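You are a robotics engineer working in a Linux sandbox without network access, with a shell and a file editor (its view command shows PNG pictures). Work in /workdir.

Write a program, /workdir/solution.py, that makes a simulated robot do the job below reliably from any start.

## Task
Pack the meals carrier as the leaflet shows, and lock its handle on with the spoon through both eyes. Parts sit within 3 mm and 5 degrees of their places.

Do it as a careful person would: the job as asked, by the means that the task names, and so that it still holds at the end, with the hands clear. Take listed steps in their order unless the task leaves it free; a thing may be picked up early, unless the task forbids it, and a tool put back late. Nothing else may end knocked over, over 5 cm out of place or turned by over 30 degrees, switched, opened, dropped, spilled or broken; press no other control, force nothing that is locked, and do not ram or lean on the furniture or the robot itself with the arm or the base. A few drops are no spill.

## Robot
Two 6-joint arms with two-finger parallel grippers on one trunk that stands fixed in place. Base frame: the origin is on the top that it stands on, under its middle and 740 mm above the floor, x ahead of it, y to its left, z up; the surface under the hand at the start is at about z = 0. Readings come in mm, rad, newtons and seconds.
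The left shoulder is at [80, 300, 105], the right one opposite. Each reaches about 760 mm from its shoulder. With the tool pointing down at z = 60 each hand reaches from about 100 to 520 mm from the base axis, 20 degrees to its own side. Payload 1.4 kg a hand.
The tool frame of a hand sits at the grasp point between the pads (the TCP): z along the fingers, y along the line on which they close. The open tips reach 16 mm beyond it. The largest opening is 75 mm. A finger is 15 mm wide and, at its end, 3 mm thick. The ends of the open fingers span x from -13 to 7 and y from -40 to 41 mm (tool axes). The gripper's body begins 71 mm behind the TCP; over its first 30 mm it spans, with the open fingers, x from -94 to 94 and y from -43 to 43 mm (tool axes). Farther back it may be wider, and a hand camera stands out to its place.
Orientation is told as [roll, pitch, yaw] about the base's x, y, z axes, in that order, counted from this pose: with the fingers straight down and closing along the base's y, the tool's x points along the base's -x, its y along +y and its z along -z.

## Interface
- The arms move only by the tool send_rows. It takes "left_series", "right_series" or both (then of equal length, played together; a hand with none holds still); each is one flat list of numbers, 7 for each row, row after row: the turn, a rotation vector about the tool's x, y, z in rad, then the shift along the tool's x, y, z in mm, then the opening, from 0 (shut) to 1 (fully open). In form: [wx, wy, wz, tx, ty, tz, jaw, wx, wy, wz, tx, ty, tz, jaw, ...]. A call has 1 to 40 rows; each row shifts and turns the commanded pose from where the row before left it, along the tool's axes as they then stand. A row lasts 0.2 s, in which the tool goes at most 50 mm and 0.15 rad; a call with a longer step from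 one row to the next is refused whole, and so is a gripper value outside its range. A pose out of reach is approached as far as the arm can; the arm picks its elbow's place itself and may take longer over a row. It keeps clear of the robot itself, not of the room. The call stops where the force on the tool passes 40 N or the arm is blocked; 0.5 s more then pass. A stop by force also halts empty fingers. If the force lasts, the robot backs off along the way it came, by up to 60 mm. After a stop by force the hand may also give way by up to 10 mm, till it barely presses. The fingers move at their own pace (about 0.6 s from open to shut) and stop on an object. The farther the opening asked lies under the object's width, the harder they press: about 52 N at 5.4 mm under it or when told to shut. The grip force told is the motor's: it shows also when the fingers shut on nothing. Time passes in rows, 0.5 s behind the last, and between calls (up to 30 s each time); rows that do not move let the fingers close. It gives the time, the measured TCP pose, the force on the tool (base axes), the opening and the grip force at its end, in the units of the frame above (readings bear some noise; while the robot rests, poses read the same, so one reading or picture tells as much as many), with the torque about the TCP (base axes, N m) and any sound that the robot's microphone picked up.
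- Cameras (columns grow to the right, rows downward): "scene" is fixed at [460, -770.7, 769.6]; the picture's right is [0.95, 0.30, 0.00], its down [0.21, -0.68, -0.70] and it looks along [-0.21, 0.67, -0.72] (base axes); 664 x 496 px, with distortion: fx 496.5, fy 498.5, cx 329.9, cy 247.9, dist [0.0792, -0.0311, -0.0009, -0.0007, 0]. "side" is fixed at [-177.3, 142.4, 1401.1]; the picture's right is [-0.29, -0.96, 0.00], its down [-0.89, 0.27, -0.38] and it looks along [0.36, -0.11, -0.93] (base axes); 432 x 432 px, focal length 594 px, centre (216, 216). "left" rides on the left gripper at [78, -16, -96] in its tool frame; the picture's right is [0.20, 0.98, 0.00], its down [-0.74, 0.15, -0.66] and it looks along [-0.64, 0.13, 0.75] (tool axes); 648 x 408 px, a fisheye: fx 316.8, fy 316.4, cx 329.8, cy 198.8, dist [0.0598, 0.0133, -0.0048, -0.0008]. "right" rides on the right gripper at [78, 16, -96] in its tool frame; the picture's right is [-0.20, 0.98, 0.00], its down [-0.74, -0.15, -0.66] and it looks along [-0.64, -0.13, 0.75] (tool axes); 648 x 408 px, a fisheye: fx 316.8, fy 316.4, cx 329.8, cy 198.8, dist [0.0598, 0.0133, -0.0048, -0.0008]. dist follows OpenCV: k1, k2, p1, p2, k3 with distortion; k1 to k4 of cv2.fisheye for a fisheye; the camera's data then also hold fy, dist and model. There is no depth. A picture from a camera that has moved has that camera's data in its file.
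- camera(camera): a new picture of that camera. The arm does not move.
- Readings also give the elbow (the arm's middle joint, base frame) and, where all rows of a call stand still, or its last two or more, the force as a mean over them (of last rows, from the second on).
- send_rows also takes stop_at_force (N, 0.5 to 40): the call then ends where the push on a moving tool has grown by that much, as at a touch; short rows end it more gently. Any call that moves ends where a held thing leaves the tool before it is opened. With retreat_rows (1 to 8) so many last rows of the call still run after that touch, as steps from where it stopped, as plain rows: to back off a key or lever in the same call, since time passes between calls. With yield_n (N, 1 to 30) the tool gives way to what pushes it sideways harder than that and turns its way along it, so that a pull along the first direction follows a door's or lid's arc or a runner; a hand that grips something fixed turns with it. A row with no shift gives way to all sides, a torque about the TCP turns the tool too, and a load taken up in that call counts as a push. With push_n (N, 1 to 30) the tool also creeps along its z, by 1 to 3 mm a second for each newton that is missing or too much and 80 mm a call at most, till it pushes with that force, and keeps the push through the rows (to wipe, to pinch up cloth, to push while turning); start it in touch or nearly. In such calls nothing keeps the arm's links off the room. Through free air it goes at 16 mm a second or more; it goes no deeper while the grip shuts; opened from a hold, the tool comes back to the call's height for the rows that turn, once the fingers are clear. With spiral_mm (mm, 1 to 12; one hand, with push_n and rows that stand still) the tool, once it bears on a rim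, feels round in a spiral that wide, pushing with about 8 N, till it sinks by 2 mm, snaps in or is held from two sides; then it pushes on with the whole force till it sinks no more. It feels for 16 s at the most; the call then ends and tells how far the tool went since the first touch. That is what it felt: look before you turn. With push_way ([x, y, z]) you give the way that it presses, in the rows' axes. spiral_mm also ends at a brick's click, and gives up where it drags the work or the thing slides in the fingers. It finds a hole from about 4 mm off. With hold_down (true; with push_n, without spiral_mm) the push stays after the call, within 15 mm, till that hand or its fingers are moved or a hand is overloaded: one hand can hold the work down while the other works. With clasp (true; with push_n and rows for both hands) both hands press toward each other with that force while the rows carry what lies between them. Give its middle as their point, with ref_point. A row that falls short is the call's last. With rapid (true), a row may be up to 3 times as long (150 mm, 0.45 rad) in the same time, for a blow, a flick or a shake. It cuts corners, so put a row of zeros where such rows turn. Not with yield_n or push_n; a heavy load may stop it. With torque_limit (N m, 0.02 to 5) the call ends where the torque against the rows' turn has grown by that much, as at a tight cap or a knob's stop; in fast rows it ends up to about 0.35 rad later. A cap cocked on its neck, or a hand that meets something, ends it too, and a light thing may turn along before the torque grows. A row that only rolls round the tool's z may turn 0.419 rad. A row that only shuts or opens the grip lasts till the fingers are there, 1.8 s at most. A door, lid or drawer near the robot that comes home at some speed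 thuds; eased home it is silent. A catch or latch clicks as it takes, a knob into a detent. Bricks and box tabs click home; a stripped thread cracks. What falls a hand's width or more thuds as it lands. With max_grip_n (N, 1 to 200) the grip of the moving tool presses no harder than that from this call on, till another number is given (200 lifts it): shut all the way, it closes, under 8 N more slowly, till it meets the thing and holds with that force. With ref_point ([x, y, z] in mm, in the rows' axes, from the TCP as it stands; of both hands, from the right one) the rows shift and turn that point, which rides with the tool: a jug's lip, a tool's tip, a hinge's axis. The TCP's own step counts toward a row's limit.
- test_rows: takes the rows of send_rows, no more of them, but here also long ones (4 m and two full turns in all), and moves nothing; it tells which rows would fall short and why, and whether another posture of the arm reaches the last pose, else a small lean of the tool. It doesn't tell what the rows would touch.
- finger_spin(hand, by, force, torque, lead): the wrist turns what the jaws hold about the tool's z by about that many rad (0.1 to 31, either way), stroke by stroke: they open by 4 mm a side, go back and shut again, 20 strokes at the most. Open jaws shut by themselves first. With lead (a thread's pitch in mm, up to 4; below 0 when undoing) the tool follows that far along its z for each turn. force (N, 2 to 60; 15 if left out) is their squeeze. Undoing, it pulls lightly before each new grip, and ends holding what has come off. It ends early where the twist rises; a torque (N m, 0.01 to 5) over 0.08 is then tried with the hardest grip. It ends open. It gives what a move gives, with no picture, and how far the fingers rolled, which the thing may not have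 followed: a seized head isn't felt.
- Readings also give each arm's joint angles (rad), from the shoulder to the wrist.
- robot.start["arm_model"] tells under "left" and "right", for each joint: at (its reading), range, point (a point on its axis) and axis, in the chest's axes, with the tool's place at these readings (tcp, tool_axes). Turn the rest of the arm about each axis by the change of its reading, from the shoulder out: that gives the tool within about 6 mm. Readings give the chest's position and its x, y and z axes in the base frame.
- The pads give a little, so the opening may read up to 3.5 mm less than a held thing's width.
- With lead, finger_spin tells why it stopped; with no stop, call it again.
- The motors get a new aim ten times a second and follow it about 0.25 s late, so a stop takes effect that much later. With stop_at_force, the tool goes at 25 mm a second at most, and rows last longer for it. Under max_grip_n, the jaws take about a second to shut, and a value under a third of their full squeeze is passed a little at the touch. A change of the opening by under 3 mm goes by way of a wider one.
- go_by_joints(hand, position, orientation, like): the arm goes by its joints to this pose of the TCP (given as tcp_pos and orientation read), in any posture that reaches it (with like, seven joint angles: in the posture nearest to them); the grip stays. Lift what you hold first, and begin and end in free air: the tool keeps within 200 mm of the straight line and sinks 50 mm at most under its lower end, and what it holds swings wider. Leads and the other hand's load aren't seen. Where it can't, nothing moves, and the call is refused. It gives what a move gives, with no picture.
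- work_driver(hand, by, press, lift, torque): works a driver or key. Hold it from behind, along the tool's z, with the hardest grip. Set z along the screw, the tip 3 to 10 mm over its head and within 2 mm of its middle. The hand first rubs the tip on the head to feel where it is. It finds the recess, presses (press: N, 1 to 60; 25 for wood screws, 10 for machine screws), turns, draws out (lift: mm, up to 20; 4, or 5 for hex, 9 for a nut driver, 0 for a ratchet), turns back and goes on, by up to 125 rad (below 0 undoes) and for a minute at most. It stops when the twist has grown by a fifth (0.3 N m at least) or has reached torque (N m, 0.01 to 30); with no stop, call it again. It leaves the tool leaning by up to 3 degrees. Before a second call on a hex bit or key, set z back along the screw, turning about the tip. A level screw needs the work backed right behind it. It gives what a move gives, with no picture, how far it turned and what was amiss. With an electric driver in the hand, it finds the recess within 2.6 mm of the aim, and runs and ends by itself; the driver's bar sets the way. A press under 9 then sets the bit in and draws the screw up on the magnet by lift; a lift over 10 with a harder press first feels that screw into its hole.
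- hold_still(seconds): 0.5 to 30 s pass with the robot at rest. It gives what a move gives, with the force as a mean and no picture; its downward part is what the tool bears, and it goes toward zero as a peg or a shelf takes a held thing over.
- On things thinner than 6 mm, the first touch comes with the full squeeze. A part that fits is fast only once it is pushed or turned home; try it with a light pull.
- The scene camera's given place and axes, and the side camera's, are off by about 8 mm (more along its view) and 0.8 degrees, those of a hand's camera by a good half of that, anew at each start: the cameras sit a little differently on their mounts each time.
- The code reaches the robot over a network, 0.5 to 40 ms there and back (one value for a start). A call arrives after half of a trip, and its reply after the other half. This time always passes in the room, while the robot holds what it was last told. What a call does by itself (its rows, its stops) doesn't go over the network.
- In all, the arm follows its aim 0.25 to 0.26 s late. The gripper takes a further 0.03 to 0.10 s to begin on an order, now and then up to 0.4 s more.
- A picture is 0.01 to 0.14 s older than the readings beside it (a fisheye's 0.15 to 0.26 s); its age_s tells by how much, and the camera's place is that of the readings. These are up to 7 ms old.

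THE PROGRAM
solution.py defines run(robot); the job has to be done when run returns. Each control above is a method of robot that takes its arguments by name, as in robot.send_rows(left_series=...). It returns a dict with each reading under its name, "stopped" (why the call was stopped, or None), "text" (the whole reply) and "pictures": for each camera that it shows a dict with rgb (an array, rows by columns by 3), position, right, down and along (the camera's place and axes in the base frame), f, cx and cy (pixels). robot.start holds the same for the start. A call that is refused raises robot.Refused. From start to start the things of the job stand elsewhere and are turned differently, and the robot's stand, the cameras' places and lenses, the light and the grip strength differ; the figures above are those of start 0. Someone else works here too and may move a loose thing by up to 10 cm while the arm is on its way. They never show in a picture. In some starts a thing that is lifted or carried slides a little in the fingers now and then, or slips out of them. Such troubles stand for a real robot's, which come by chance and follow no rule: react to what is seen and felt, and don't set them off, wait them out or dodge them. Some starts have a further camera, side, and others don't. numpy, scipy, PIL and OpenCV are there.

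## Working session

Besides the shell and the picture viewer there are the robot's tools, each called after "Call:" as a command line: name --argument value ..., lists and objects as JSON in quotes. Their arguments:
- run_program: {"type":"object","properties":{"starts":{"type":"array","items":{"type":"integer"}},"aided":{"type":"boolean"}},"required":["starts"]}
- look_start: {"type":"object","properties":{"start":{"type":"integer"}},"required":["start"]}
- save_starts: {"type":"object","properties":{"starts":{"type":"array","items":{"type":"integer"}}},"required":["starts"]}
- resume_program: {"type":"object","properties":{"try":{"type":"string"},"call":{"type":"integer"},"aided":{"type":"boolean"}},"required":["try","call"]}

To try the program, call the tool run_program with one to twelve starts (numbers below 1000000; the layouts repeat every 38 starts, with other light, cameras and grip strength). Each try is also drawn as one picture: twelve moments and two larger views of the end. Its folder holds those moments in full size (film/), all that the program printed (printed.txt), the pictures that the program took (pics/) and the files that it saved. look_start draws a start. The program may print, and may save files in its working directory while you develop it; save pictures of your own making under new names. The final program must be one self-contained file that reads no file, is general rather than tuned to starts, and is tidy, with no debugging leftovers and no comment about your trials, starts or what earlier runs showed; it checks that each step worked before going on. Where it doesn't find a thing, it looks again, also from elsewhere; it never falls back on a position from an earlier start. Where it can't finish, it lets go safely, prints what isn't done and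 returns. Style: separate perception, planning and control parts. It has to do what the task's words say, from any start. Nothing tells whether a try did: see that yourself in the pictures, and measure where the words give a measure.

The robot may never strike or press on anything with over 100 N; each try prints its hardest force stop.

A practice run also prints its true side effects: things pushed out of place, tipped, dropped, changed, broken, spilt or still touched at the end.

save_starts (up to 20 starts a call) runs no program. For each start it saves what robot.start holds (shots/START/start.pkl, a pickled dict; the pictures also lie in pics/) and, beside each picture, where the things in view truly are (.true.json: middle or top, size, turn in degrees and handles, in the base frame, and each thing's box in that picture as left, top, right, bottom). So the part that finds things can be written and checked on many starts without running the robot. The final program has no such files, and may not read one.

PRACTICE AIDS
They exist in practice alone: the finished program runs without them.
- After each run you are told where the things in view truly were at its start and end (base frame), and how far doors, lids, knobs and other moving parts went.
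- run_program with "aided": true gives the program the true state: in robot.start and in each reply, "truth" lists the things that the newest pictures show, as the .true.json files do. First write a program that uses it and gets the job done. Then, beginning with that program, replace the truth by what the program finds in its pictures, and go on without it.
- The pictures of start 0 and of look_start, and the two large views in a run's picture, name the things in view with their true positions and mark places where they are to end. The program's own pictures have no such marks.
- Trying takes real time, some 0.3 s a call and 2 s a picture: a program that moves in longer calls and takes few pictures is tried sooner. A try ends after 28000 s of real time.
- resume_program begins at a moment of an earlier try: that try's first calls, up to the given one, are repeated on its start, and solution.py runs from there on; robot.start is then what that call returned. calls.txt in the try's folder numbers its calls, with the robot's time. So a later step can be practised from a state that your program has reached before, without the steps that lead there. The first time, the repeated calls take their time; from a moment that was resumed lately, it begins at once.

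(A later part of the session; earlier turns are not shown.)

```bash
cd /workdir && pkill -f synth.py; python build.py final && python dev/unused.py; cp solution.py dev/final_v12.py; cat src/52_grasps.py src/54_layout.py
```

```text
final 2608 lines
unused ['run']
# =============================================================================
# Planning: how each part is gripped, and its way into the frame
# =============================================================================

# grip: the tool's pose in the part's axes; width: of what the pads hold; opening: while they come down on it;
# slews: turns about the upright by which the hand may also be off.
Grasp = namedtuple("Grasp", "grip width opening cost slews", defaults=[()])
Pick = namedtuple("Pick", "hand grasp way cost")
Transfer = namedtuple("Transfer", "pick delivery cost")
# Coming from start, a point of the moving thing has to be within the tolerance at pose before it goes on to beyond.
Gate = namedtuple("Gate", "start pose beyond point tolerance")
PAD_MIDDLE = np.array([-3.0, 0.0, 6.0])
CARRY_HEIGHT = 78.0
PRESS = 1.5  # how far a part is sent beyond what it is to stand on
SEAT_HEIGHT = {"rice tin": 5.0, "dal tin": 47.0, "curry tin": 89.0, "empty tin": 131.0, "cup": 136.0,
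               "lid": 173.0, "handle": 197.0, "spoon": (EYE_BOTTOM + EYE_TOP - SPOON_BOTTOM - SPOON_TOP) / 2}
STANDS_ON = {"dal tin": "rice tin", "curry tin": "dal tin", "empty tin": "curry tin",
             "cup": "empty tin", "lid": "empty tin"}
LANDMARKS = {**{name: [below] for name, below in STANDS_ON.items()},
             "rice tin": [], "handle": ["lid"], "spoon": ["lid", "handle"]}
SPOON_PLAY = (EYE_TOP - EYE_BOTTOM - SPOON_TOP + SPOON_BOTTOM) / 2
SPOON_SEAT = 19.0  # how far the spoon's middle stays from the carrier's axis
SLEWS = (-0.12, 0.12, -0.24, 0.24, -0.36, 0.36)
SPOON_RUN_ON = 0.7  # how far the trailing arm takes it on while it is let go


def grip_pose(x, y, tip_height, heading, lean, bank):
    """A tool pose that leans forward along its heading and banks to its side."""
    upright = rot_y(-lean) @ FINGERS_DOWN
    height = tip_height + 16 * np.cos(lean) + 7 * abs(np.sin(lean)) + (upright @ PAD_MIDDLE)[2]
    return pose(rot_z(heading) @ rot_x(bank) @ upright, (x, y, height)) @ shift(*-PAD_MIDDLE)


def grasp_family(spots, width, opening, leans=range(4, 53, 8), banks=(0,), slews=(), lean_cost=4, bank_cost=1, cost=0):
    angles = np.radians(list(itertools.product(leans, banks)))
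    family = [Grasp(grip_pose(*spot, lean, bank), width, opening,
                    cost + lean_cost * (lean - 0.33) ** 2 + bank_cost * bank**2, slews)
              for spot in spots for lean, bank in angles]
    return sorted(family, key=lambda grasp: grasp.cost)


# Tins are pinched at the rim, the frame at an upright, the lid at its knob, the spoon at its bowl.
GRASPS = {
    **dict.fromkeys(TINS, grasp_family([(0, y, 28, 0) for y in (50.8, -50.8)], 3, 30)),
    "frame": (grasp_family([(58.6, 0, 186, a) for a in (np.pi / 2, -np.pi / 2)], 3, 34, range(-50, 81, 10),
                           lean_cost=0.5)
              + grasp_family([(58.6, 0, 186, a) for a in (0, np.pi)], 20, 50, range(0, 61, 10), lean_cost=0.5, cost=1)),
    "cup": grasp_family([(0, 0, 11, 0)], 47.6, 70),
    "lid": grasp_family([(0, 0, 10, 0)], 36, 60),
    "handle": grasp_family([(0, 0, 39, np.pi / 2)], 16, 44, banks=range(-36, 37, 12)),
    "spoon": (grasp_family([(SPOON_BOWL, 0, 14, np.pi)], 29, 52, range(-12, 53, 8), (-7, 0, 7), SLEWS, bank_cost=50)
              + grasp_family([(SPOON_BOWL, 0, 21.5, np.pi)], 29, 52, slews=SLEWS, cost=1.2)),
}


def pinches(name, spots, closing, width, opening, cost=1.0):
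    """Grasps from all around a closing line through each spot, but for those at which the hand would meet the part."""
    edges, grasps = SHAPES[name].fallen, []
    axes = np.roll(np.eye(3), "yzx".index(closing), 0)
    flips = (0, np.pi) if np.array(spots)[:, :2].any() else (0,)
    for spot, flip, roll in itertools.product(spots, flips, np.radians(range(0, 360, 10))):
        grip = pose(axes @ rot_z(flip) @ rot_y(roll), spot) @ shift(*-PAD_MIDDLE)
        points = apply(inverse(grip), edges[:, :3])
        points[:, 1] = np.abs(points[:, 1])
        distances = [FINGER.distance(points - (0, gap / 2, 0)) for gap in (width + 20, opening)]
        if (np.min([*distances, RAIL.distance(points) - 5], 0) > np.abs(edges[:, 6])).all():
            grasps.append(Grasp(grip, width, opening, cost))
    return grasps


# Further grasps for a part that leans, lies or has got to an awkward place.
SPARE_GRASPS = {
    **dict.fromkeys(TINS, pinches("empty tin", [(0, 50.8, 39)], "y", 3, 30)),
    "frame": pinches("frame", [(58.6, 0, 115), (58.6, 0, 155)], "x", 3, 34),
    "cup": (pinches("cup", [(0, 0, 6), (0, 0, 13.5)], "y", 44.5, 70)
            + grasp_family([(0, y, 21, 0) for y in (23.3, -23.3)], 2, 16, range(-20, 61, 10), cost=4)),
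    "lid": pinches("lid", [(0, 0, 23)], "y", 36, 60),
    "handle": (pinches("handle", [(0, y, 52) for y in (-10, 10)], "x", 16, 44)
               + pinches("handle", [(48, 0, 1.5)], "y", 32, 56)
               + pinches("handle", [(40, y, 1.5) for y in (-8, 8)], "z", 3, 26, cost=2)
               + grasp_family([(0, 0, 39, np.pi / 2)], 16, 28, range(-20, 21, 10), (-60, -48, 48, 60), cost=2)),
    "spoon": grasp_family([(20, 0, 22.5, a) for a in (0, np.pi)], 9, 30, range(-12, 53, 8), cost=1),
}


def turns(name):
    """The turns about its axis that leave a part as it is."""
    return [pose(rot_z(a)) for a in np.arange(0, 2 * np.pi - 0.01, SHAPES[name].symmetry or np.radians(10))]


def lifted(T, grip, height):
    """A pose so far above another. From a part that leans, the hand goes up and back along the plane of its pads."""
    _, closing, along = (T @ grip)[:3, :3].T
    return pose(p=height * unit(UP - (closing[2] * closing + 0.7 * along) * (tilt_of(T) > LEVEL))) @ T


def table_ways(name, place, grip, slews=()):
    """Ways down to a place on the table. Neither finger should come to lie under a part that leans."""
    heights = ((0, CARRY_HEIGHT), (0.7, 48)) if name == "frame" else ((0, CARRY_HEIGHT),)
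    slopes = [(abs((place @ turn @ grip)[2, 1]) * (tilt_of(place) > LEVEL), turn) for turn in turns(name)]
    options = [(8 * slope**2, turn) for slope, turn in slopes if SHAPES[name].symmetry or slope < 0.3]
    pads = apply(grip, PAD_MIDDLE)
    options += [(30 * slew**2, pose(rot_z(slew), pads) @ pose(p=-pads)) for slew in slews]
    return [(cost + extra, [lifted(place @ turn, grip, height), place @ turn])
            for cost, turn in options for extra, height in heights]


def seat_of(belief, name):
    """A part's seat in the frame's axes: midway between the axis and the middle of the tin that bears it."""
    below = STANDS_ON.get(name)
    middle = belief.local[below][:2, 3] / 2 if belief.parent.get(below) == "frame" else (0, 0)
    return shift(SPOON_SEAT, 0, SEAT_HEIGHT[name]) if name == "spoon" else shift(*middle, SEAT_HEIGHT[name])


def way_in(name, frame, end, grip):
    """The way to a pose in the frame: the spoon along the eyes, tins between the uprights, the rest from above."""
    if name == "spoon":
        stops = [end @ shift(STRAP_OUTSIDE + 20 - SPOON_TIP - abs(end[0, 3]))]
    elif name in TINS:
        above = shift(z=max(34, CARRY_HEIGHT - end[2, 3])) @ end
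        stops = [shift(y=100 * np.sign((end @ grip)[1, 3])) @ above, above]
    else:
        stops = [shift(z=max(16, STRAP_TOP + 16 - end[2, 3])) @ end]
    return [frame @ T for T in stops + [end]]


def delivery_ways(belief, name, grip, place):
    """Ways to a place on the table, or to the part's seat if there is no place."""
    if place is not None:
        return table_ways(name, place, grip)
    frame, seat = belief.pose("frame"), seat_of(belief, name)
    ends = [turn @ seat for turn in turns("frame")] if name == "spoon" else [seat @ turn for turn in turns(name)]
    return [(0, way_in(name, frame, end, grip)) for end in ends]


def gate_before(end, way, before, tolerance, past=0.0, point=(0, 0, 0), run_up=14):
    """A gate so far before the end of a straight way, which goes on so far past the end, or with None stops there."""
    start, at, beyond = (None if far is None else pose(p=way * far) @ end for far in (-before - run_up, -before, past))
    return Gate(start, at, beyond, np.array(point, float), np.array(tolerance))


def regate(gate, blocks):
    """Where a level way was blocked in spite of the pictures, it is tried higher and lower in turn."""
    way = unit((gate.pose - gate.start)[:3, 3])
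    lift = shift(z=(0, 1.5, -1.5, 3, -3)[blocks % 5] * (1 - abs(way[2])))
    return gate._replace(start=lift @ gate.start, pose=lift @ gate.pose, beyond=lift @ gate.beyond)


def gate_error(gate, T):
    """How far a pose is from meeting a gate, as a share of what may be."""
    way, miss = unit((gate.pose - gate.start)[:3, 3]), apply(T, gate.point) - apply(gate.pose, gate.point)
    DEV.gate(miss, gap_between(T, gate.pose)[1])  # DEV
    return max(np.linalg.norm((miss - miss @ way * way) / gate.tolerance), abs(miss @ way) / 3,
               gap_between(T, gate.pose)[1] / (0.02 + 0.01 * gate.tolerance.min()))


def passages(name, stops, base):
    """The gates on a part's way to the table or into the frame, in groups that one viewpoint can watch."""
    end = stops[-1]
    if base is None:
        return [[gate_before(end, -UP, 8, 3.0, PRESS)]]
    if name == "spoon":
        way, tip, eye = -end[:3, 0], (SPOON_TIP, 0, SPOON_TOP), (2.4, 2.4, 1.2)
        near, far = (x + 3.5 - SPOON_TIP - SPOON_SEAT for x in (STRAP_OUTSIDE, -STRAP_INSIDE))
        return [[gate_before(end, way, near, eye, 17 - near, tip, 21)],
                [gate_before(end, way, far, eye, 17 - far, tip, 21),
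                 gate_before(end, way, 7, 4.0, -SPOON_RUN_ON, tip, far - 24)]]
    if name in TINS:
        between = gate_before(stops[1], unit((stops[1] - stops[0])[:3, 3]), 36, (2.5, 2.5, 5))
        return [[between, gate_before(end, -UP, 8, 2.0, PRESS)]]
    over_straps = STRAP_TOP + 3 - end[2, 3]
    passing = {"cup": [], "lid": [gate_before(end, -UP, over_straps, 2.2, -21)],
               "handle": [gate_before(end, -UP, over_straps, (1.0, 2.0, 1.0), -11)]}[name]
    seating = gate_before(end, -UP, 7 if name == "lid" else 4, 2.2, PRESS, run_up=7 if name == "handle" else 14)
    return [passing + [seating]]


def seat_error(belief, name):
    """How far a part is from its seat, and the cup also from the middle of its tin, as a share of what may be."""
    T = belief.relation("frame", name)[0]
    middles = [(SPOON_SEAT * np.sign(T[0, 0]), 0) if name == "spoon" else (0, 0)]
    middles += [belief.local["empty tin"][:2, 3]] if name == "cup" else []
    aside = np.linalg.norm(apply(T, SPOON_TOP * UP * (name == "spoon"))[:2] - np.array(middles), axis=1).max()
    turn = wrap(yaw_of(T), np.pi) if SHAPES[name].symmetry else 0
    most_rise, most_tilt = {"spoon": (8, 0.5), "cup": (2.8, 0.085), "handle": (2.8, 0.085)}.get(name, (2.8, 0.055))
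    return max(aside / 3, abs(T[2, 3] - SEAT_HEIGHT[name]) / most_rise, tilt_of(T) / most_tilt, abs(turn) / 0.085)


def plan_picks(belief, name):
    """The best way to a part for each hand and grasp that can take it, the least awkward first."""
    picks, awkward = [], name in belief.askew or name in belief.strays and belief.parent[name] is None
    for hand, grasp in itertools.product(HANDS, GRASPS[name] + (SPARE_GRASPS[name] if awkward else [])):
        space = Space(belief.imagine(**{OTHER[hand]: HOME}), hand, (grasp.width, opening_for(belief, name, grasp)))
        if belief.parent[name] == "frame":
            ends = [belief.local[name] @ turn for turn in turns(name)]
            ways = [(0, way_in(name, belief.pose("frame"), end, grasp.grip)) for end in ends]
        else:
            ways = table_ways(name, belief.pose(name), grasp.grip, grasp.slews)
        way, cost = space.best_way(ways, grasp.grip, [name])
        if way:
            wrist_sag = sag(hand, belief.joints_for(hand, way[-1] @ grasp.grip), name, inverse(grasp.grip))[3:]
            picks.append(Pick(hand, grasp, way, cost + grasp.cost + 150 * max(0, np.linalg.norm(wrist_sag) - 0.06)))
    return sorted(picks, key=lambda pick: pick.cost)


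def leeway(name):
    """By how much the fingers open to let go of a part. Inside its tin the cup leaves little room."""
    return 9 if name == "cup" else 18


def opening_for(belief, name, grasp):
    return grasp.width + leeway(name) if belief.parent[name] == "frame" else grasp.opening


def after_pick(belief, name, pick):
    """The space of the hand that has lifted a part."""
    q = belief.joints_for(pick.hand, pick.way[0] @ pick.grasp.grip)
    scene = belief.imagine(**{pick.hand: q, OTHER[pick.hand]: HOME})
    scene = scene.with_thing(name, inverse(pick.grasp.grip), pick.hand)
    return Space(scene, pick.hand, (pick.grasp.width, pick.grasp.width + leeway(name)))


def plan_transfer(belief, name, place=None, picks=None, worst=np.inf):
    """The pick and the delivery that best bring a part to a place on the table, or else to its seat."""
    best = Transfer(None, None, np.inf)
    for pick in plan_picks(belief, name) if picks is None else picks:
        if pick.cost < worst:
            ways = delivery_ways(belief, name, pick.grasp.grip, place)
            way, cost = after_pick(belief, name, pick).best_way(ways, pick.grasp.grip, [], worst - pick.cost)
            if way:
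                best = Transfer(pick, way, pick.cost + cost)
                worst = best.cost
    return best


def plan_pick(belief, name, place):
    """The pick of the best transfer that also has a path on to its delivery, or None."""
    picks = plan_picks(belief, name)
    for _ in range(5):
        pick, delivery, _ = plan_transfer(belief, name, place, picks)
        with contextlib.suppress(NoPath):
            if pick:
                after_pick(belief, name, pick).path(belief.joints_for(pick.hand, delivery[0] @ pick.grasp.grip))
            return pick
        tool = pick.way[-1] @ pick.grasp.grip
        picks = [other for other in picks
                 if other.hand != pick.hand or gap_between(other.way[-1] @ other.grasp.grip, tool)[1] > 0.3]
    return None


def plan_delivery(belief, name, place):
    """The best way, and its cost, for a part as it now sits in the fingers."""
    hand, grip = belief.parent[name], inverse(belief.local[name])
    space = Space(belief.imagine(**{OTHER[hand]: HOME}), hand, (belief.gap[hand], belief.gap[hand] + leeway(name)))
    return space.best_way(delivery_ways(belief, name, grip, place), grip, [])
# =============================================================================
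# Planning: where the frame should stand, and what has to make room for it
# =============================================================================

MOVE_COST = 1.2  # of one more pick and set-down, against the awkwardness of a way
EASY = 4.5
# Let go at the lesser tilts, a part tips onto its foot; at the others it has to be taken up once more.
TILT_COSTS = {0.3: 4, 0.6: 5, 0.85: 7, 1.57: 14, 1.85: 15}
ELBOW_ROOM = 16.0
SHARED_REACH = np.array([(180, -200), (481, 301)])  # corners of where both hands can work
Site = namedtuple("Site", "place blockers crowding rank")


def table_gaps(belief, name, places):
    """For each other thing, the gap that a part would leave to it at each of these places."""
    distances = {"robot": cdist(places[:, :2], [(0, 0)] + [arm_base(hand)[:2] for hand in HANDS]).min(1) - 70}
    for other in belief.things:
        if other != name and belief.parent[other] is None and (name, other) != ("spoon", "rest"):
            to_other = inverse(belief.pose(other))
            distances[other] = np.min([SHAPES[other].distance(apply(to_other, places + z * UP)) for z in (3, 7, 25)], 0)
    return {other: distance - SHAPES[name].radius for other, distance in distances.items()}


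def is_free(belief, name, place):
    shadow = apply(place, np.vstack([SHAPES[name].points[::3], (0, 0, 0)])) * (1, 1, 0)
    return np.min(list(table_gaps(belief, name, shadow).values())) + SHAPES[name].radius > ELBOW_ROOM / 2


def spread_out(places, costs, apart):
    """Indices of the cheapest places that lie apart from each other."""
    chosen = []
    for k in np.argsort(costs)[:np.isfinite(costs).sum()]:
        if not chosen or np.linalg.norm(places[chosen] - places[k], axis=1).min() > apart:
            chosen.append(k)
    return chosen


def free_spots(belief, name, site=None):
    """Poses at which a part may stand for a while, near ones first, all clear of a site for the frame."""
    if name == "spoon":
        return [belief.pose("rest") @ turn for turn in turns("rest")]
    here = belief.pose(name)
    places = grid(np.array([(150, belief.room.right + 90), (531, belief.room.left - 90)]), 15).reshape(-1, 3)
    gaps = np.min(list(table_gaps(belief, name, places).values()), 0)
    costs = np.linalg.norm(places - here[:3, 3], axis=1) + 4 * np.maximum(0, 45 - gaps)
    if site is not None:
        gaps = np.minimum(gaps, np.linalg.norm(places - site[:3, 3], axis=1) - SHAPES[name].radius - 95)
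    chosen = spread_out(places, np.where(gaps > ELBOW_ROOM, costs, np.inf), 55)
    yaws = yaw_of(here) + np.radians([0, 30, -30, 60, -60, 90] if SHAPES[name].symmetry else [0])
    return [pose(rot_z(yaw), places[k]) for k in chosen[:14] for yaw in yaws]


def cheapest_spot(belief, name, picks, spots, worst=np.inf):
    """The least cost of a transfer to one of these spots, and that spot."""
    least, best = np.inf, belief.pose(name)
    for spot, detour in zip(spots, np.linspace(0, 0.7, len(spots))):
        cost = detour + plan_transfer(belief, name, spot, picks, min(least, worst) - detour).cost
        if cost < least:
            least, best = cost, spot
    return least, best


def leaning_spots(belief, name, spots):
    """The spots as they are, then groups of ever more tilted poses on some of them; each group with its cost."""
    yield 0.0, spots
    rolls, headings = (0, np.pi / 2) if SHAPES[name].symmetry else (0,), np.radians(range(0, 360, 40))
    for tilt, cost in TILT_COSTS.items() if name != "spoon" else ():
        poses = []
        for spot, roll, heading in itertools.product(spots[::1 + len(spots) // 8], rolls, headings):
            R = rot_z(heading) @ rot_y(tilt) @ rot_z(roll)
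            points = SHAPES[name].fallen[:, :3] @ R.T
            poses.append(spot @ pose(R, -np.r_[points[:, :2].mean(0), points[:, 2].min()]))
        yield cost, [T for T in poses if is_free(belief, name, T)]


def plan_righting(belief, name):
    """A pose on a free spot, as upright as can be, to which one transfer brings a part that is askew, or None."""
    picks, best, least = plan_picks(belief, name)[:40], None, np.inf
    for extra, spots in leaning_spots(belief, name, free_spots(belief, name, upright(belief.pose(name), 0))):
        cost, spot = cheapest_spot(belief, name, picks, spots, least - extra)
        if cost + extra < least:
            best, least = spot, cost + extra
    return best


def plan_parking(belief, name):
    """An easy way down to a free spot for a part that is in the fingers, as upright as can be, or None."""
    best, least = None, np.inf
    for extra, spots in leaning_spots(belief, name, free_spots(belief, name)):
        for spot, detour in zip(spots, np.linspace(extra, extra + 0.7, len(spots))):
            way, cost = plan_delivery(belief, name, spot) if detour < least else (None, np.inf)
            if cost + detour < least:
                best, least = way, cost + detour
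    return best


def plan_stopover(belief, name, place=None):
    """Where to put a part down on its way, None if one transfer does better, and the cost of it all."""
    picks = plan_picks(belief, name)
    best, least = None, plan_transfer(belief, name, place, picks).cost
    if least > EASY and (name != "spoon" or name in belief.strays) and belief.parent[name] is None:
        for spot in free_spots(belief, name):
            cost = MOVE_COST + plan_transfer(belief, name, spot, picks).cost
            if cost < least - 1:
                cost += plan_transfer(belief.with_thing(name, spot), name, place).cost
                if cost < least:
                    best, least = spot, cost
                if least < EASY:
                    break
    return best, least


def plan_clearing(belief, site, blockers):
    """The moves, each a name and a pose, that bring the frame to a site; their costs; and the scene after them."""
    moves, costs = [], []
    for name in blockers:
        cost, spot = cheapest_spot(belief, name, plan_picks(belief, name), free_spots(belief, name, site))
        moves, costs, belief = moves + [(name, spot)], costs + [cost], belief.with_thing(name, spot)
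    stopover, cost = plan_stopover(belief, "frame", site)
    moves += [("frame", place) for place in (stopover, site) if place is not None]
    return moves, costs + [cost], belief.with_thing("frame", site)


def packing_costs(belief):
    """How awkward each part is to pack with the frame where it stands."""
    for name in PACKING_ORDER:
        yield min(20.0, plan_stopover(belief, name)[1])
        belief = belief.with_thing(name, seat_of(belief, name), "frame")


def frame_sites(belief):
    """Poses for the frame at which the handle and the spoon can be fitted, the most promising first."""
    bare = belief.imagine()
    for name in PARTS[:-2]:
        bare.forget(name)
    picks = {name: plan_picks(bare, name) for name in ("spoon", "handle")}
    places = grid(SHARED_REACH, 10).reshape(-1, 3)
    gaps = table_gaps(belief, "frame", places)
    crowding = np.zeros(len(places))
    for name, gap in gaps.items():
        removal = 1.5 * MOVE_COST if name in PACKING_ORDER[:-1] else np.inf
        crowding += np.where(gap > ELBOW_ROOM, 1.5 * np.maximum(0, 1 - gap / 60) ** 2, removal)
    sites = []
    for k in spread_out(places, crowding, 38) if picks["spoon"] else []:
        reach, options = places[k] - arm_base(picks["spoon"][0].hand), []
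        for turn in (-0.4, -0.15, 0.1, 0.35, 0.7):
            site = pose(rot_z(np.arctan2(reach[1], reach[0]) + turn), places[k])
            scene = bare.with_thing("frame", site)
            cost = plan_transfer(scene, "spoon", picks=picks["spoon"]).cost
            if cost < np.inf:
                options.append((cost + min(EASY, plan_transfer(scene, "handle", picks=picks["handle"]).cost), site))
        if options:
            cost, site = min(options, key=lambda option: option[0])
            blockers = [name for name, gap in gaps.items() if gap[k] <= ELBOW_ROOM]
            sites.append(Site(site, blockers, crowding[k], cost + crowding[k]))
    return sorted(sites, key=lambda site: site.rank)


def plan_layout(belief, reluctance):
    """The moves after which the frame stands, and is turned, so that the hands can do every step."""
    costs = list(packing_costs(belief))
    best, least = [], np.linalg.norm(costs) + sum(costs[-2:]) - reluctance * MOVE_COST
    DEV.site(least, [], costs)  # DEV
    for count, site in enumerate(frame_sites(belief)[:20]):
        if least < 4 + 1.2 * count or least < site.rank + 1.5:
            break
        moves, costs, scene = plan_clearing(belief, site.place, site.blockers)
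        for cost in packing_costs(scene):
            costs.append(cost)
            if site.rank + np.linalg.norm(costs) > least:
                break
        else:
            total = site.crowding + np.linalg.norm(costs) + sum(costs[-2:])
            DEV.site(total, moves, costs)  # DEV
            if total < least:
                best, least = moves, total
    return best
```

```bash
cd /workdir && cat src/70_job.py
```

```text
# =============================================================================
# Control: looking, picking and delivering with both arms
# =============================================================================

TIPPING = 0.2  # what is let go at a greater tilt has to be found anew


class Crew:
    """The two arms with their cameras. Every step is checked, and raises a Setback if it has not worked."""

    def __init__(self, robot):
        self.robot = robot
        self.belief = Belief(read_arms(robot.start))
        self.arms = {hand: Arm(robot, self.belief, hand) for hand in HANDS}
        self.lens = Picture(robot.start["pictures"]["left"])  # to foresee what a picture will show
        self.hold = None  # how the last part lay in the fingers when they closed
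        self.attempts = 0  # at gates, since then

    def travel(self, hand, q):
        arm = self.arms[hand]
        arm.anchor()
        if np.abs(q - arm.posture).max() > 0.01:
            arm.follow(Space(self.belief, hand).path(q))

    def go_home(self, hand):
        self.travel(hand, HOME)
        if self.arms[hand].opening < FULL_GAP:
            self.arms[hand].set_opening(FULL_GAP)

    # ---- looking ----

    def snap(self, hand):
        reply = self.robot.camera(camera=hand)
        return View(hand, Picture(reply["pictures"][hand]), self.belief.readings)

    def check(self, hands, names, others=()):
        """Look with these hands. The named things have to show where they should be, the others not to be gone."""
        belief, views = self.belief, [self.snap(hand) for hand in hands]
        for name in names:
            admit_disturbance(belief, name, 0.12)
        for name in sorted(dict.fromkeys([*names, *others]), key=lambda name: belief.parent[name] in HANDS):
            parent = belief.parent[name]
            seen = observe(belief, views, name, loose=name in names or parent != "frame")
            if seen is False and parent != "frame" or name in names and not seen:
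                if parent is None:
                    belief.forget(name)
                raise Setback(f"the {name} does not show where it should be")

    def watch(self, hand, stations, names, others):
        """As check, with both hands, while this one goes from station to station. The last picture decides."""
        for count, q in enumerate(stations, 1):
            with contextlib.suppress(NoPath):
                self.travel(hand, q)
                if count < len(stations):
                    views = [self.snap(hand)]
                    for name in [*others, *names[::-1]]:
                        observe(self.belief, views, name, loose=False)
        self.check((OTHER[hand], hand), names, others)

    def neighbours(self, T):
        belief = self.belief
        return [name for name in belief.things
                if belief.parent[name] is None and gap_between(belief.pose(name), T)[0] < 280]

    def scan(self, corners, rounds, merits):
        """Look over a region for what is missing, from ever new places, so many a round; gives the views."""
        belief, places, covered, views = self.belief, grid(corners, 22, 25), 0, []
        hands = [hand for hand in HANDS if not belief.held_by(hand)]
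        for hand in hands:
            self.arms[hand].follow(Space(belief, hand).way_up(), rest=0)
        for hand in hands:
            self.go_home(hand)
            views.append(self.snap(hand))
            observe_fingers(belief, views[-1])
            covered += coverage(belief, hand, self.lens, places)
        for count in rounds:
            for hand in hands * count:
                with contextlib.suppress(NoPath):
                    self.travel(hand, lookout(Space(belief, hand), self.lens, places, covered))
                views.append(self.snap(hand))
                covered += coverage(belief, hand, self.lens, places)
            find_missing(belief, views, corners, merits)
            if not belief.missing:
                break
        return views

    def search(self):
        """Find what is missing: from where the hands are, then around its last place, then all over the table."""
        belief = self.belief
        if belief.room == UNSEEN_ROOM:
            views = self.scan(TABLE_CORNERS, (6, 3), (SURE, LIKELY))
            gauge(belief, views)
            find_missing(belief, views, TABLE_CORNERS, (FAIR,), askew=True)
        else:
            regions = [(TABLE_CORNERS, (5,))]
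            last = np.array([belief.local[name][:2, 3] for name in belief.missing if name in belief.local])
            if len(last):
                regions.insert(0, (np.array([last.min(0) - 220, last.max(0) + 220]), (1, 2)))
            find_missing(belief, [self.snap(hand) for hand in HANDS], regions[0][0], (SURE - 0.08,))
            for corners, rounds in regions:
                if belief.missing:
                    views = self.scan(corners, rounds, (SURE,))
                    find_missing(belief, views, corners, (FAIR,), askew=True)
                    find_missing(belief, views, corners, (LIKELY,))
        DEV.found(self)  # DEV
        lost = belief.missing
        if lost and not belief.askew:  # what lies askew may cover the rest
            for name in lost:
                self._suspect_seat(name)
            raise Setback("not found on the table: " + ", ".join(lost))
        belief.open_room()

    # ---- handling ----

    def _bring(self, hand, base, T, point=(0, 0, 0), manner=BRISK):
        """Advance till the part in the fingers, or else the tool, has this pose in a thing's axes."""
        grip = self.belief.relation(self.belief.held_by(hand) or hand, hand)[0]
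        self.arms[hand].advance(self.belief.pose(base) @ T @ grip, apply(inverse(grip), point), manner)

    def _pass(self, hand, base, gate, look, arrival_error=None):
        """Creep up to a gate and go through it if the pictures show that it is met; else back off and try anew."""
        belief, aim, blocks = self.belief, gate, 0
        for attempt in range(9):
            lenience = 1 + 0.07 * attempt
            if belief.held_by(hand) == "spoon":
                foresee_droop(belief, self.hold, self.attempts)
            self.attempts += 1
            self._bring(hand, base, aim.start, gate.point, BACK if attempt else BRISK)
            self._bring(hand, base, aim.pose, gate.point, CREEP)
            look()
            if gate_error(aim, belief.relation(base, belief.held_by(hand) or hand)[0]) > lenience**2:
                continue
            try:
                if gate.beyond is not None:
                    self._bring(hand, base, aim.beyond, gate.point, PUSH)
                if arrival_error is None or arrival_error() < lenience:
                    return
            except Blocked:
                DEV.note("  BLOCKED")  # DEV
                blocks += 1
                aim = regate(gate, blocks)
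        raise Setback(f"the {hand} hand does not come into line")

    def pick(self, name, place):
        """Take a part so that it can be brought to a place, or to its seat."""
        belief, pick = self.belief, plan_pick(self.belief, name, place)
        if pick is None:
            belief.forget(name)
            belief.strays.add(name)
            raise Setback(f"no hand can bring the {name} to its place")
        hand, grasp, arm, planned = pick.hand, pick.grasp, self.arms[pick.hand], belief.pose(name)
        stops = [inverse(planned) @ T @ grasp.grip for T in pick.way]

        def look(names, others=()):
            self.check([hand], names, others)
            if np.greater(gap_between(planned, belief.pose(name)), (20, 0.2) if arm.trail else (10, 0.12)).any():
                raise Setback(f"the {name} has moved")

        belief.tried.append((hand, belief.joints_for(hand, planned @ stops[-1])))
        self.go_home(OTHER[hand])
        arm.opening = belief.gap[hand] = opening_for(belief, name, grasp)
        self.travel(hand, belief.joints_for(hand, planned @ stops[0]))
        look([], [name] + self.neighbours(planned))
        for T in stops[:-1]:
            self._bring(hand, name, T)
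            arm.mark()
        approach = gate_before(stops[-1], unit((stops[-1] - stops[-2])[:3, 3]), 0, 2.0, None)
        if belief.parent[name] == "frame":
            self._pass(hand, name, approach, lambda: look([], ["frame", name]))
        else:
            self._bring(hand, name, blend(*stops, 0.46))
            look([], [name])
            self._pass(hand, name, approach, lambda: look([name]))
        self._grip(hand, name, grasp.width)
        arm.withdraw()
        self.check([hand], [], [name])

    def _grip(self, hand, name, width):
        belief, arm = self.belief, self.arms[hand]
        arm.set_opening(width + 6)
        gap = arm.set_opening(0)
        DEV.note("%s grip %.1f" % (hand, gap))  # DEV
        if gap < EMPTY_GAP or abs(gap - width) > 5:
            belief.forget(name)
            arm.set_opening(max(gap, width) + leeway(name))
            raise Setback(f"the fingers did not close on the {name}")
        belief.attach(name, hand)
        self.hold, self.attempts = belief.local[name], 0
        belief.strays.discard(name)
        belief.loosen(name, (2, 2, 2, *((0.012, 0.025, 0.04) if name == "spoon" else [0.055] * 3)), inverse(self.hold))
        arm.bear(True)

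    def deliver(self, name, place):
        """Bring the part in the fingers to a place on the table, or to its seat, and let go of it there."""
        belief, hand = self.belief, self.belief.parent[name]
        arm, base, grip = self.arms[hand], "frame" if place is None else None, inverse(belief.local[name])
        way, _ = plan_delivery(belief, name, place)
        DEV.note("cost %.1f" % _)  # DEV
        if way is None or not (base or is_free(belief, name, place)):
            self.set_down(name)
            raise Setback(f"there was no way for the {name} as it was held")
        names, others = ([name, base], LANDMARKS[name]) if base else ([name], self.neighbours(place))
        stops = [inverse(belief.pose(base)) @ T for T in way]
        postures = [belief.joints_for(hand, T @ grip) for a, b in zip(way[:1] + way, way) for T in straight(a, b, 35)]

        def look():
            self.watch(OTHER[hand], stations, names, others)

        def arrival_error():
            look()
            DEV.note("held " + ps(belief.relation(base, name)[0]))  # DEV
            return seat_error(belief, name) / 0.58 if base else gap_between(belief.pose(name), stops[-1])[0] / 5

        belief.tried.append((hand, postures[-1]))
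        self.go_home(OTHER[hand])
        self.travel(hand, postures[0])
        groups = passages(name, stops, base)
        for gates in groups:
            T = belief.pose(base) @ (gates[0].pose if name == "spoon" else stops[-1])
            space = Space(belief.imagine(**{hand: belief.joints_for(hand, T @ grip)}), OTHER[hand])
            space.keep_off(postures)
            stations = [plan_station(belief, space, self.lens, names, apply(T, gates[-1].point), vantage)
                        for vantage in ((ABOVE, BESIDE) if base and name == "spoon" else (ASLANT,))]
            if not arm.trail:
                look()
                self._bring(hand, base, stops[0])
            for gate in gates:
                arm.mark()
                self._pass(hand, base, gate, look, arrival_error if gate is groups[-1][-1] else None)
        self.let_go(name, base)
        arm.advance(straight(arm.wanted, belief.links(hand, arm.trail[-1])[-1], 20)[0], manner=CREEP)
        arm.withdraw(1)
        look()
        arm.withdraw()

    def set_down(self, name):
        """Put the held part on a free spot, by feel. If it has no way there as it lies now, it goes as gripped."""
        belief, hand = self.belief, self.belief.parent[name]
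        arm, way = self.arms[hand], plan_parking(belief, name)
        if way is None:
            belief.local[name] = self.hold
            way = plan_parking(belief, name)
        if way is None:
            raise Setback(f"there is no place to put the {name} down")
        above, down = (belief.joints_for(hand, T @ inverse(belief.local[name])) for T in way)
        belief.tried.append((hand, down))
        self.go_home(OTHER[hand])
        self.travel(hand, above)
        self.check([hand], [], self.neighbours(way[-1]))
        arm.mark()
        with contextlib.suppress(Blocked):
            self._bring(hand, None, shift(z=-PRESS) @ way[-1], manner=CREEP)
        self.let_go(name, None)
        arm.withdraw()

    def let_go(self, name, base):
        belief, hand = self.belief, self.belief.parent[name]
        self.arms[hand].bear(False)
        belief.attach(name, base)
        belief.loosen(name, (2, 2, 3, 0.04, 0.04, 0.03))
        if base is None and tilt_of(belief.pose(name)) > TIPPING:
            belief.forget(name)
        elif base is None or name == "spoon":
            belief.stand(name, SEAT_HEIGHT[name] - SPOON_PLAY if base else 0)
        self.arms[hand].set_opening(belief.gap[hand] + leeway(name))

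    def recover(self):
        """After a setback: find out what the fingers still hold, and get the hands out of tight places."""
        belief = self.belief
        for hand, arm in self.arms.items():
            name = belief.held_by(hand)
            if name and arm.set_opening(0) < EMPTY_GAP:
                belief.forget(name)
                belief.strays.add(name)
                self._suspect_seat(name)
                arm.set_opening(18)
            arm.anchor()
            arm.withdraw()

    def _suspect_seat(self, name):
        """Expect a missing part in its seat, if it was last there or above it."""
        belief = self.belief
        if name in SEAT_HEIGHT and name in belief.local and "frame" in belief.things:
            T = inverse(belief.pose("frame")) @ belief.local[name]
            if np.linalg.norm(T[:2, 3]) < (45 if name == "spoon" else 20):
                belief.put(name, upright(T, SEAT_HEIGHT[name]), np.zeros(6), "frame")
                admit_disturbance(belief, name)

    def inspect(self, name):
        """Look at a part in the frame with each hand in turn."""
        belief = self.belief
        admit_disturbance(belief, name, 0.5)
        verdicts = []
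        for hand in HANDS:
            self.go_home(OTHER[hand])
            point = apply(belief.pose(name), 20 * UP)
            self.travel(hand, plan_station(belief, Space(belief, hand), self.lens, [name, "frame"], point))
            views = [self.snap(hand)]
            observe(belief, views, "frame")
            verdicts.append(observe(belief, views, name))
        if not any(verdicts):
            belief.forget(name)
            raise Setback(f"the {name} is not in the frame")


# =============================================================================
# The job
# =============================================================================

PATIENCE = 10  # setbacks without a part being packed


class Job:
    """Packs part after part, and starts from what it then sees after each setback."""

    def __init__(self, robot):
        self.crew = Crew(robot)
        self.belief = self.crew.belief
        self.to_pack = list(PACKING_ORDER)
        self.moves = []  # each a part with its place on the table, or with None for its seat
        self.setbacks = self.deliveries = self.layouts = 0

    @property
    def load(self):
        return self.belief.held_by("left") or self.belief.held_by("right")

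    def work(self):
        while self.to_pack and self.setbacks < PATIENCE:
            try:
                self._step()
            except Setback as setback:
                print("Setback:", setback)
                self.setbacks += 1
                self.moves = self.moves[:1] if self.load else []

    def _step(self):
        belief, crew, due = self.belief, self.crew, self.to_pack[0]
        DEV.checkpoint(self)  # DEV
        crew.recover()
        layout_upset = "frame" in belief.missing and "frame" not in belief.parent.values()
        if self.load and self.setbacks > PATIENCE // 2:
            self._unload()
        covered = belief.askew or self.load and not set(belief.missing) & set(belief.local)
        if belief.missing and not covered:
            self.moves = self.moves[:1] if self.load else []
            crew.search()
        if belief.parent.get(due) == "frame":
            crew.inspect(due)
            set_anew = due in belief.strays and due != "spoon"  # in its eyes the spoon has no room to fall
            if not set_anew and self._accept(due):
                return
        if self.load and (self.deliveries >= 3 or layout_upset):
            self._unload()
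        self._plan()
        name, place = self.moves[0]
        DEV.errand(name, place)  # DEV
        if not self.load:
            self.deliveries = 0
            crew.pick(name, place)
        if place is not None and tilt_of(place) > TIPPING:
            self._unload()
            raise Setback(f"the {name} has yet to be seen upright")
        self.deliveries += 1
        crew.deliver(name, place)
        del self.moves[0], belief.tried[:]
        self.layouts += name == "frame" and not self.moves
        if place is None and not self._accept(name):
            raise Setback(f"the {name} does not sit right")

    def _unload(self):
        self.crew.set_down(self.load)
        self.moves = []

    def _plan(self):
        belief, due = self.belief, self.to_pack[0]
        if not self.moves and belief.askew:
            name = max(belief.askew, key=lambda name: belief.pose(name)[2, 3])
            spot = plan_righting(belief, name)
            if spot is None:
                belief.forget(name)
                raise Setback(f"no hand can stand the {name} up")
            self.moves = [(name, spot)]
        if not self.moves and "frame" not in belief.parent.values():
            self.moves = plan_layout(belief, reluctance=1 + 2 * self.layouts)
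        if not self.moves:
            self.moves = [(due, plan_stopover(belief, due)[0])]

    def _accept(self, name):
        """Count a part as packed if it sits well within the tolerance, or after setbacks just within it."""
        DEV.seated(self, name)  # DEV
        seated = seat_error(self.belief, name) < min(1.0, 0.82 + 0.05 * self.setbacks)
        if seated:
            self.to_pack.remove(name)
            self.setbacks = 0
        return seated

    def finish(self):
        """Put down what is still held, take the hands away and tell what is left undone."""
        crew = self.crew
        for _ in range(3):
            with contextlib.suppress(Setback):
                crew.recover()
                if self.load:
                    crew.set_down(self.load)
                for hand in HANDS:
                    crew.go_home(hand)
                break
        print("Not packed: " + ", ".join(self.to_pack) if self.to_pack else "The carrier is packed and locked.")


def run(robot):
    job = Job(robot)
    try:
        job.work()
    except Exception as error:  # whatever has gone wrong, the hands still have to let go and get clear
        print("Stopped by", repr(error))
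        DEV.note(traceback.format_exc())  # DEV
    job.finish()
```

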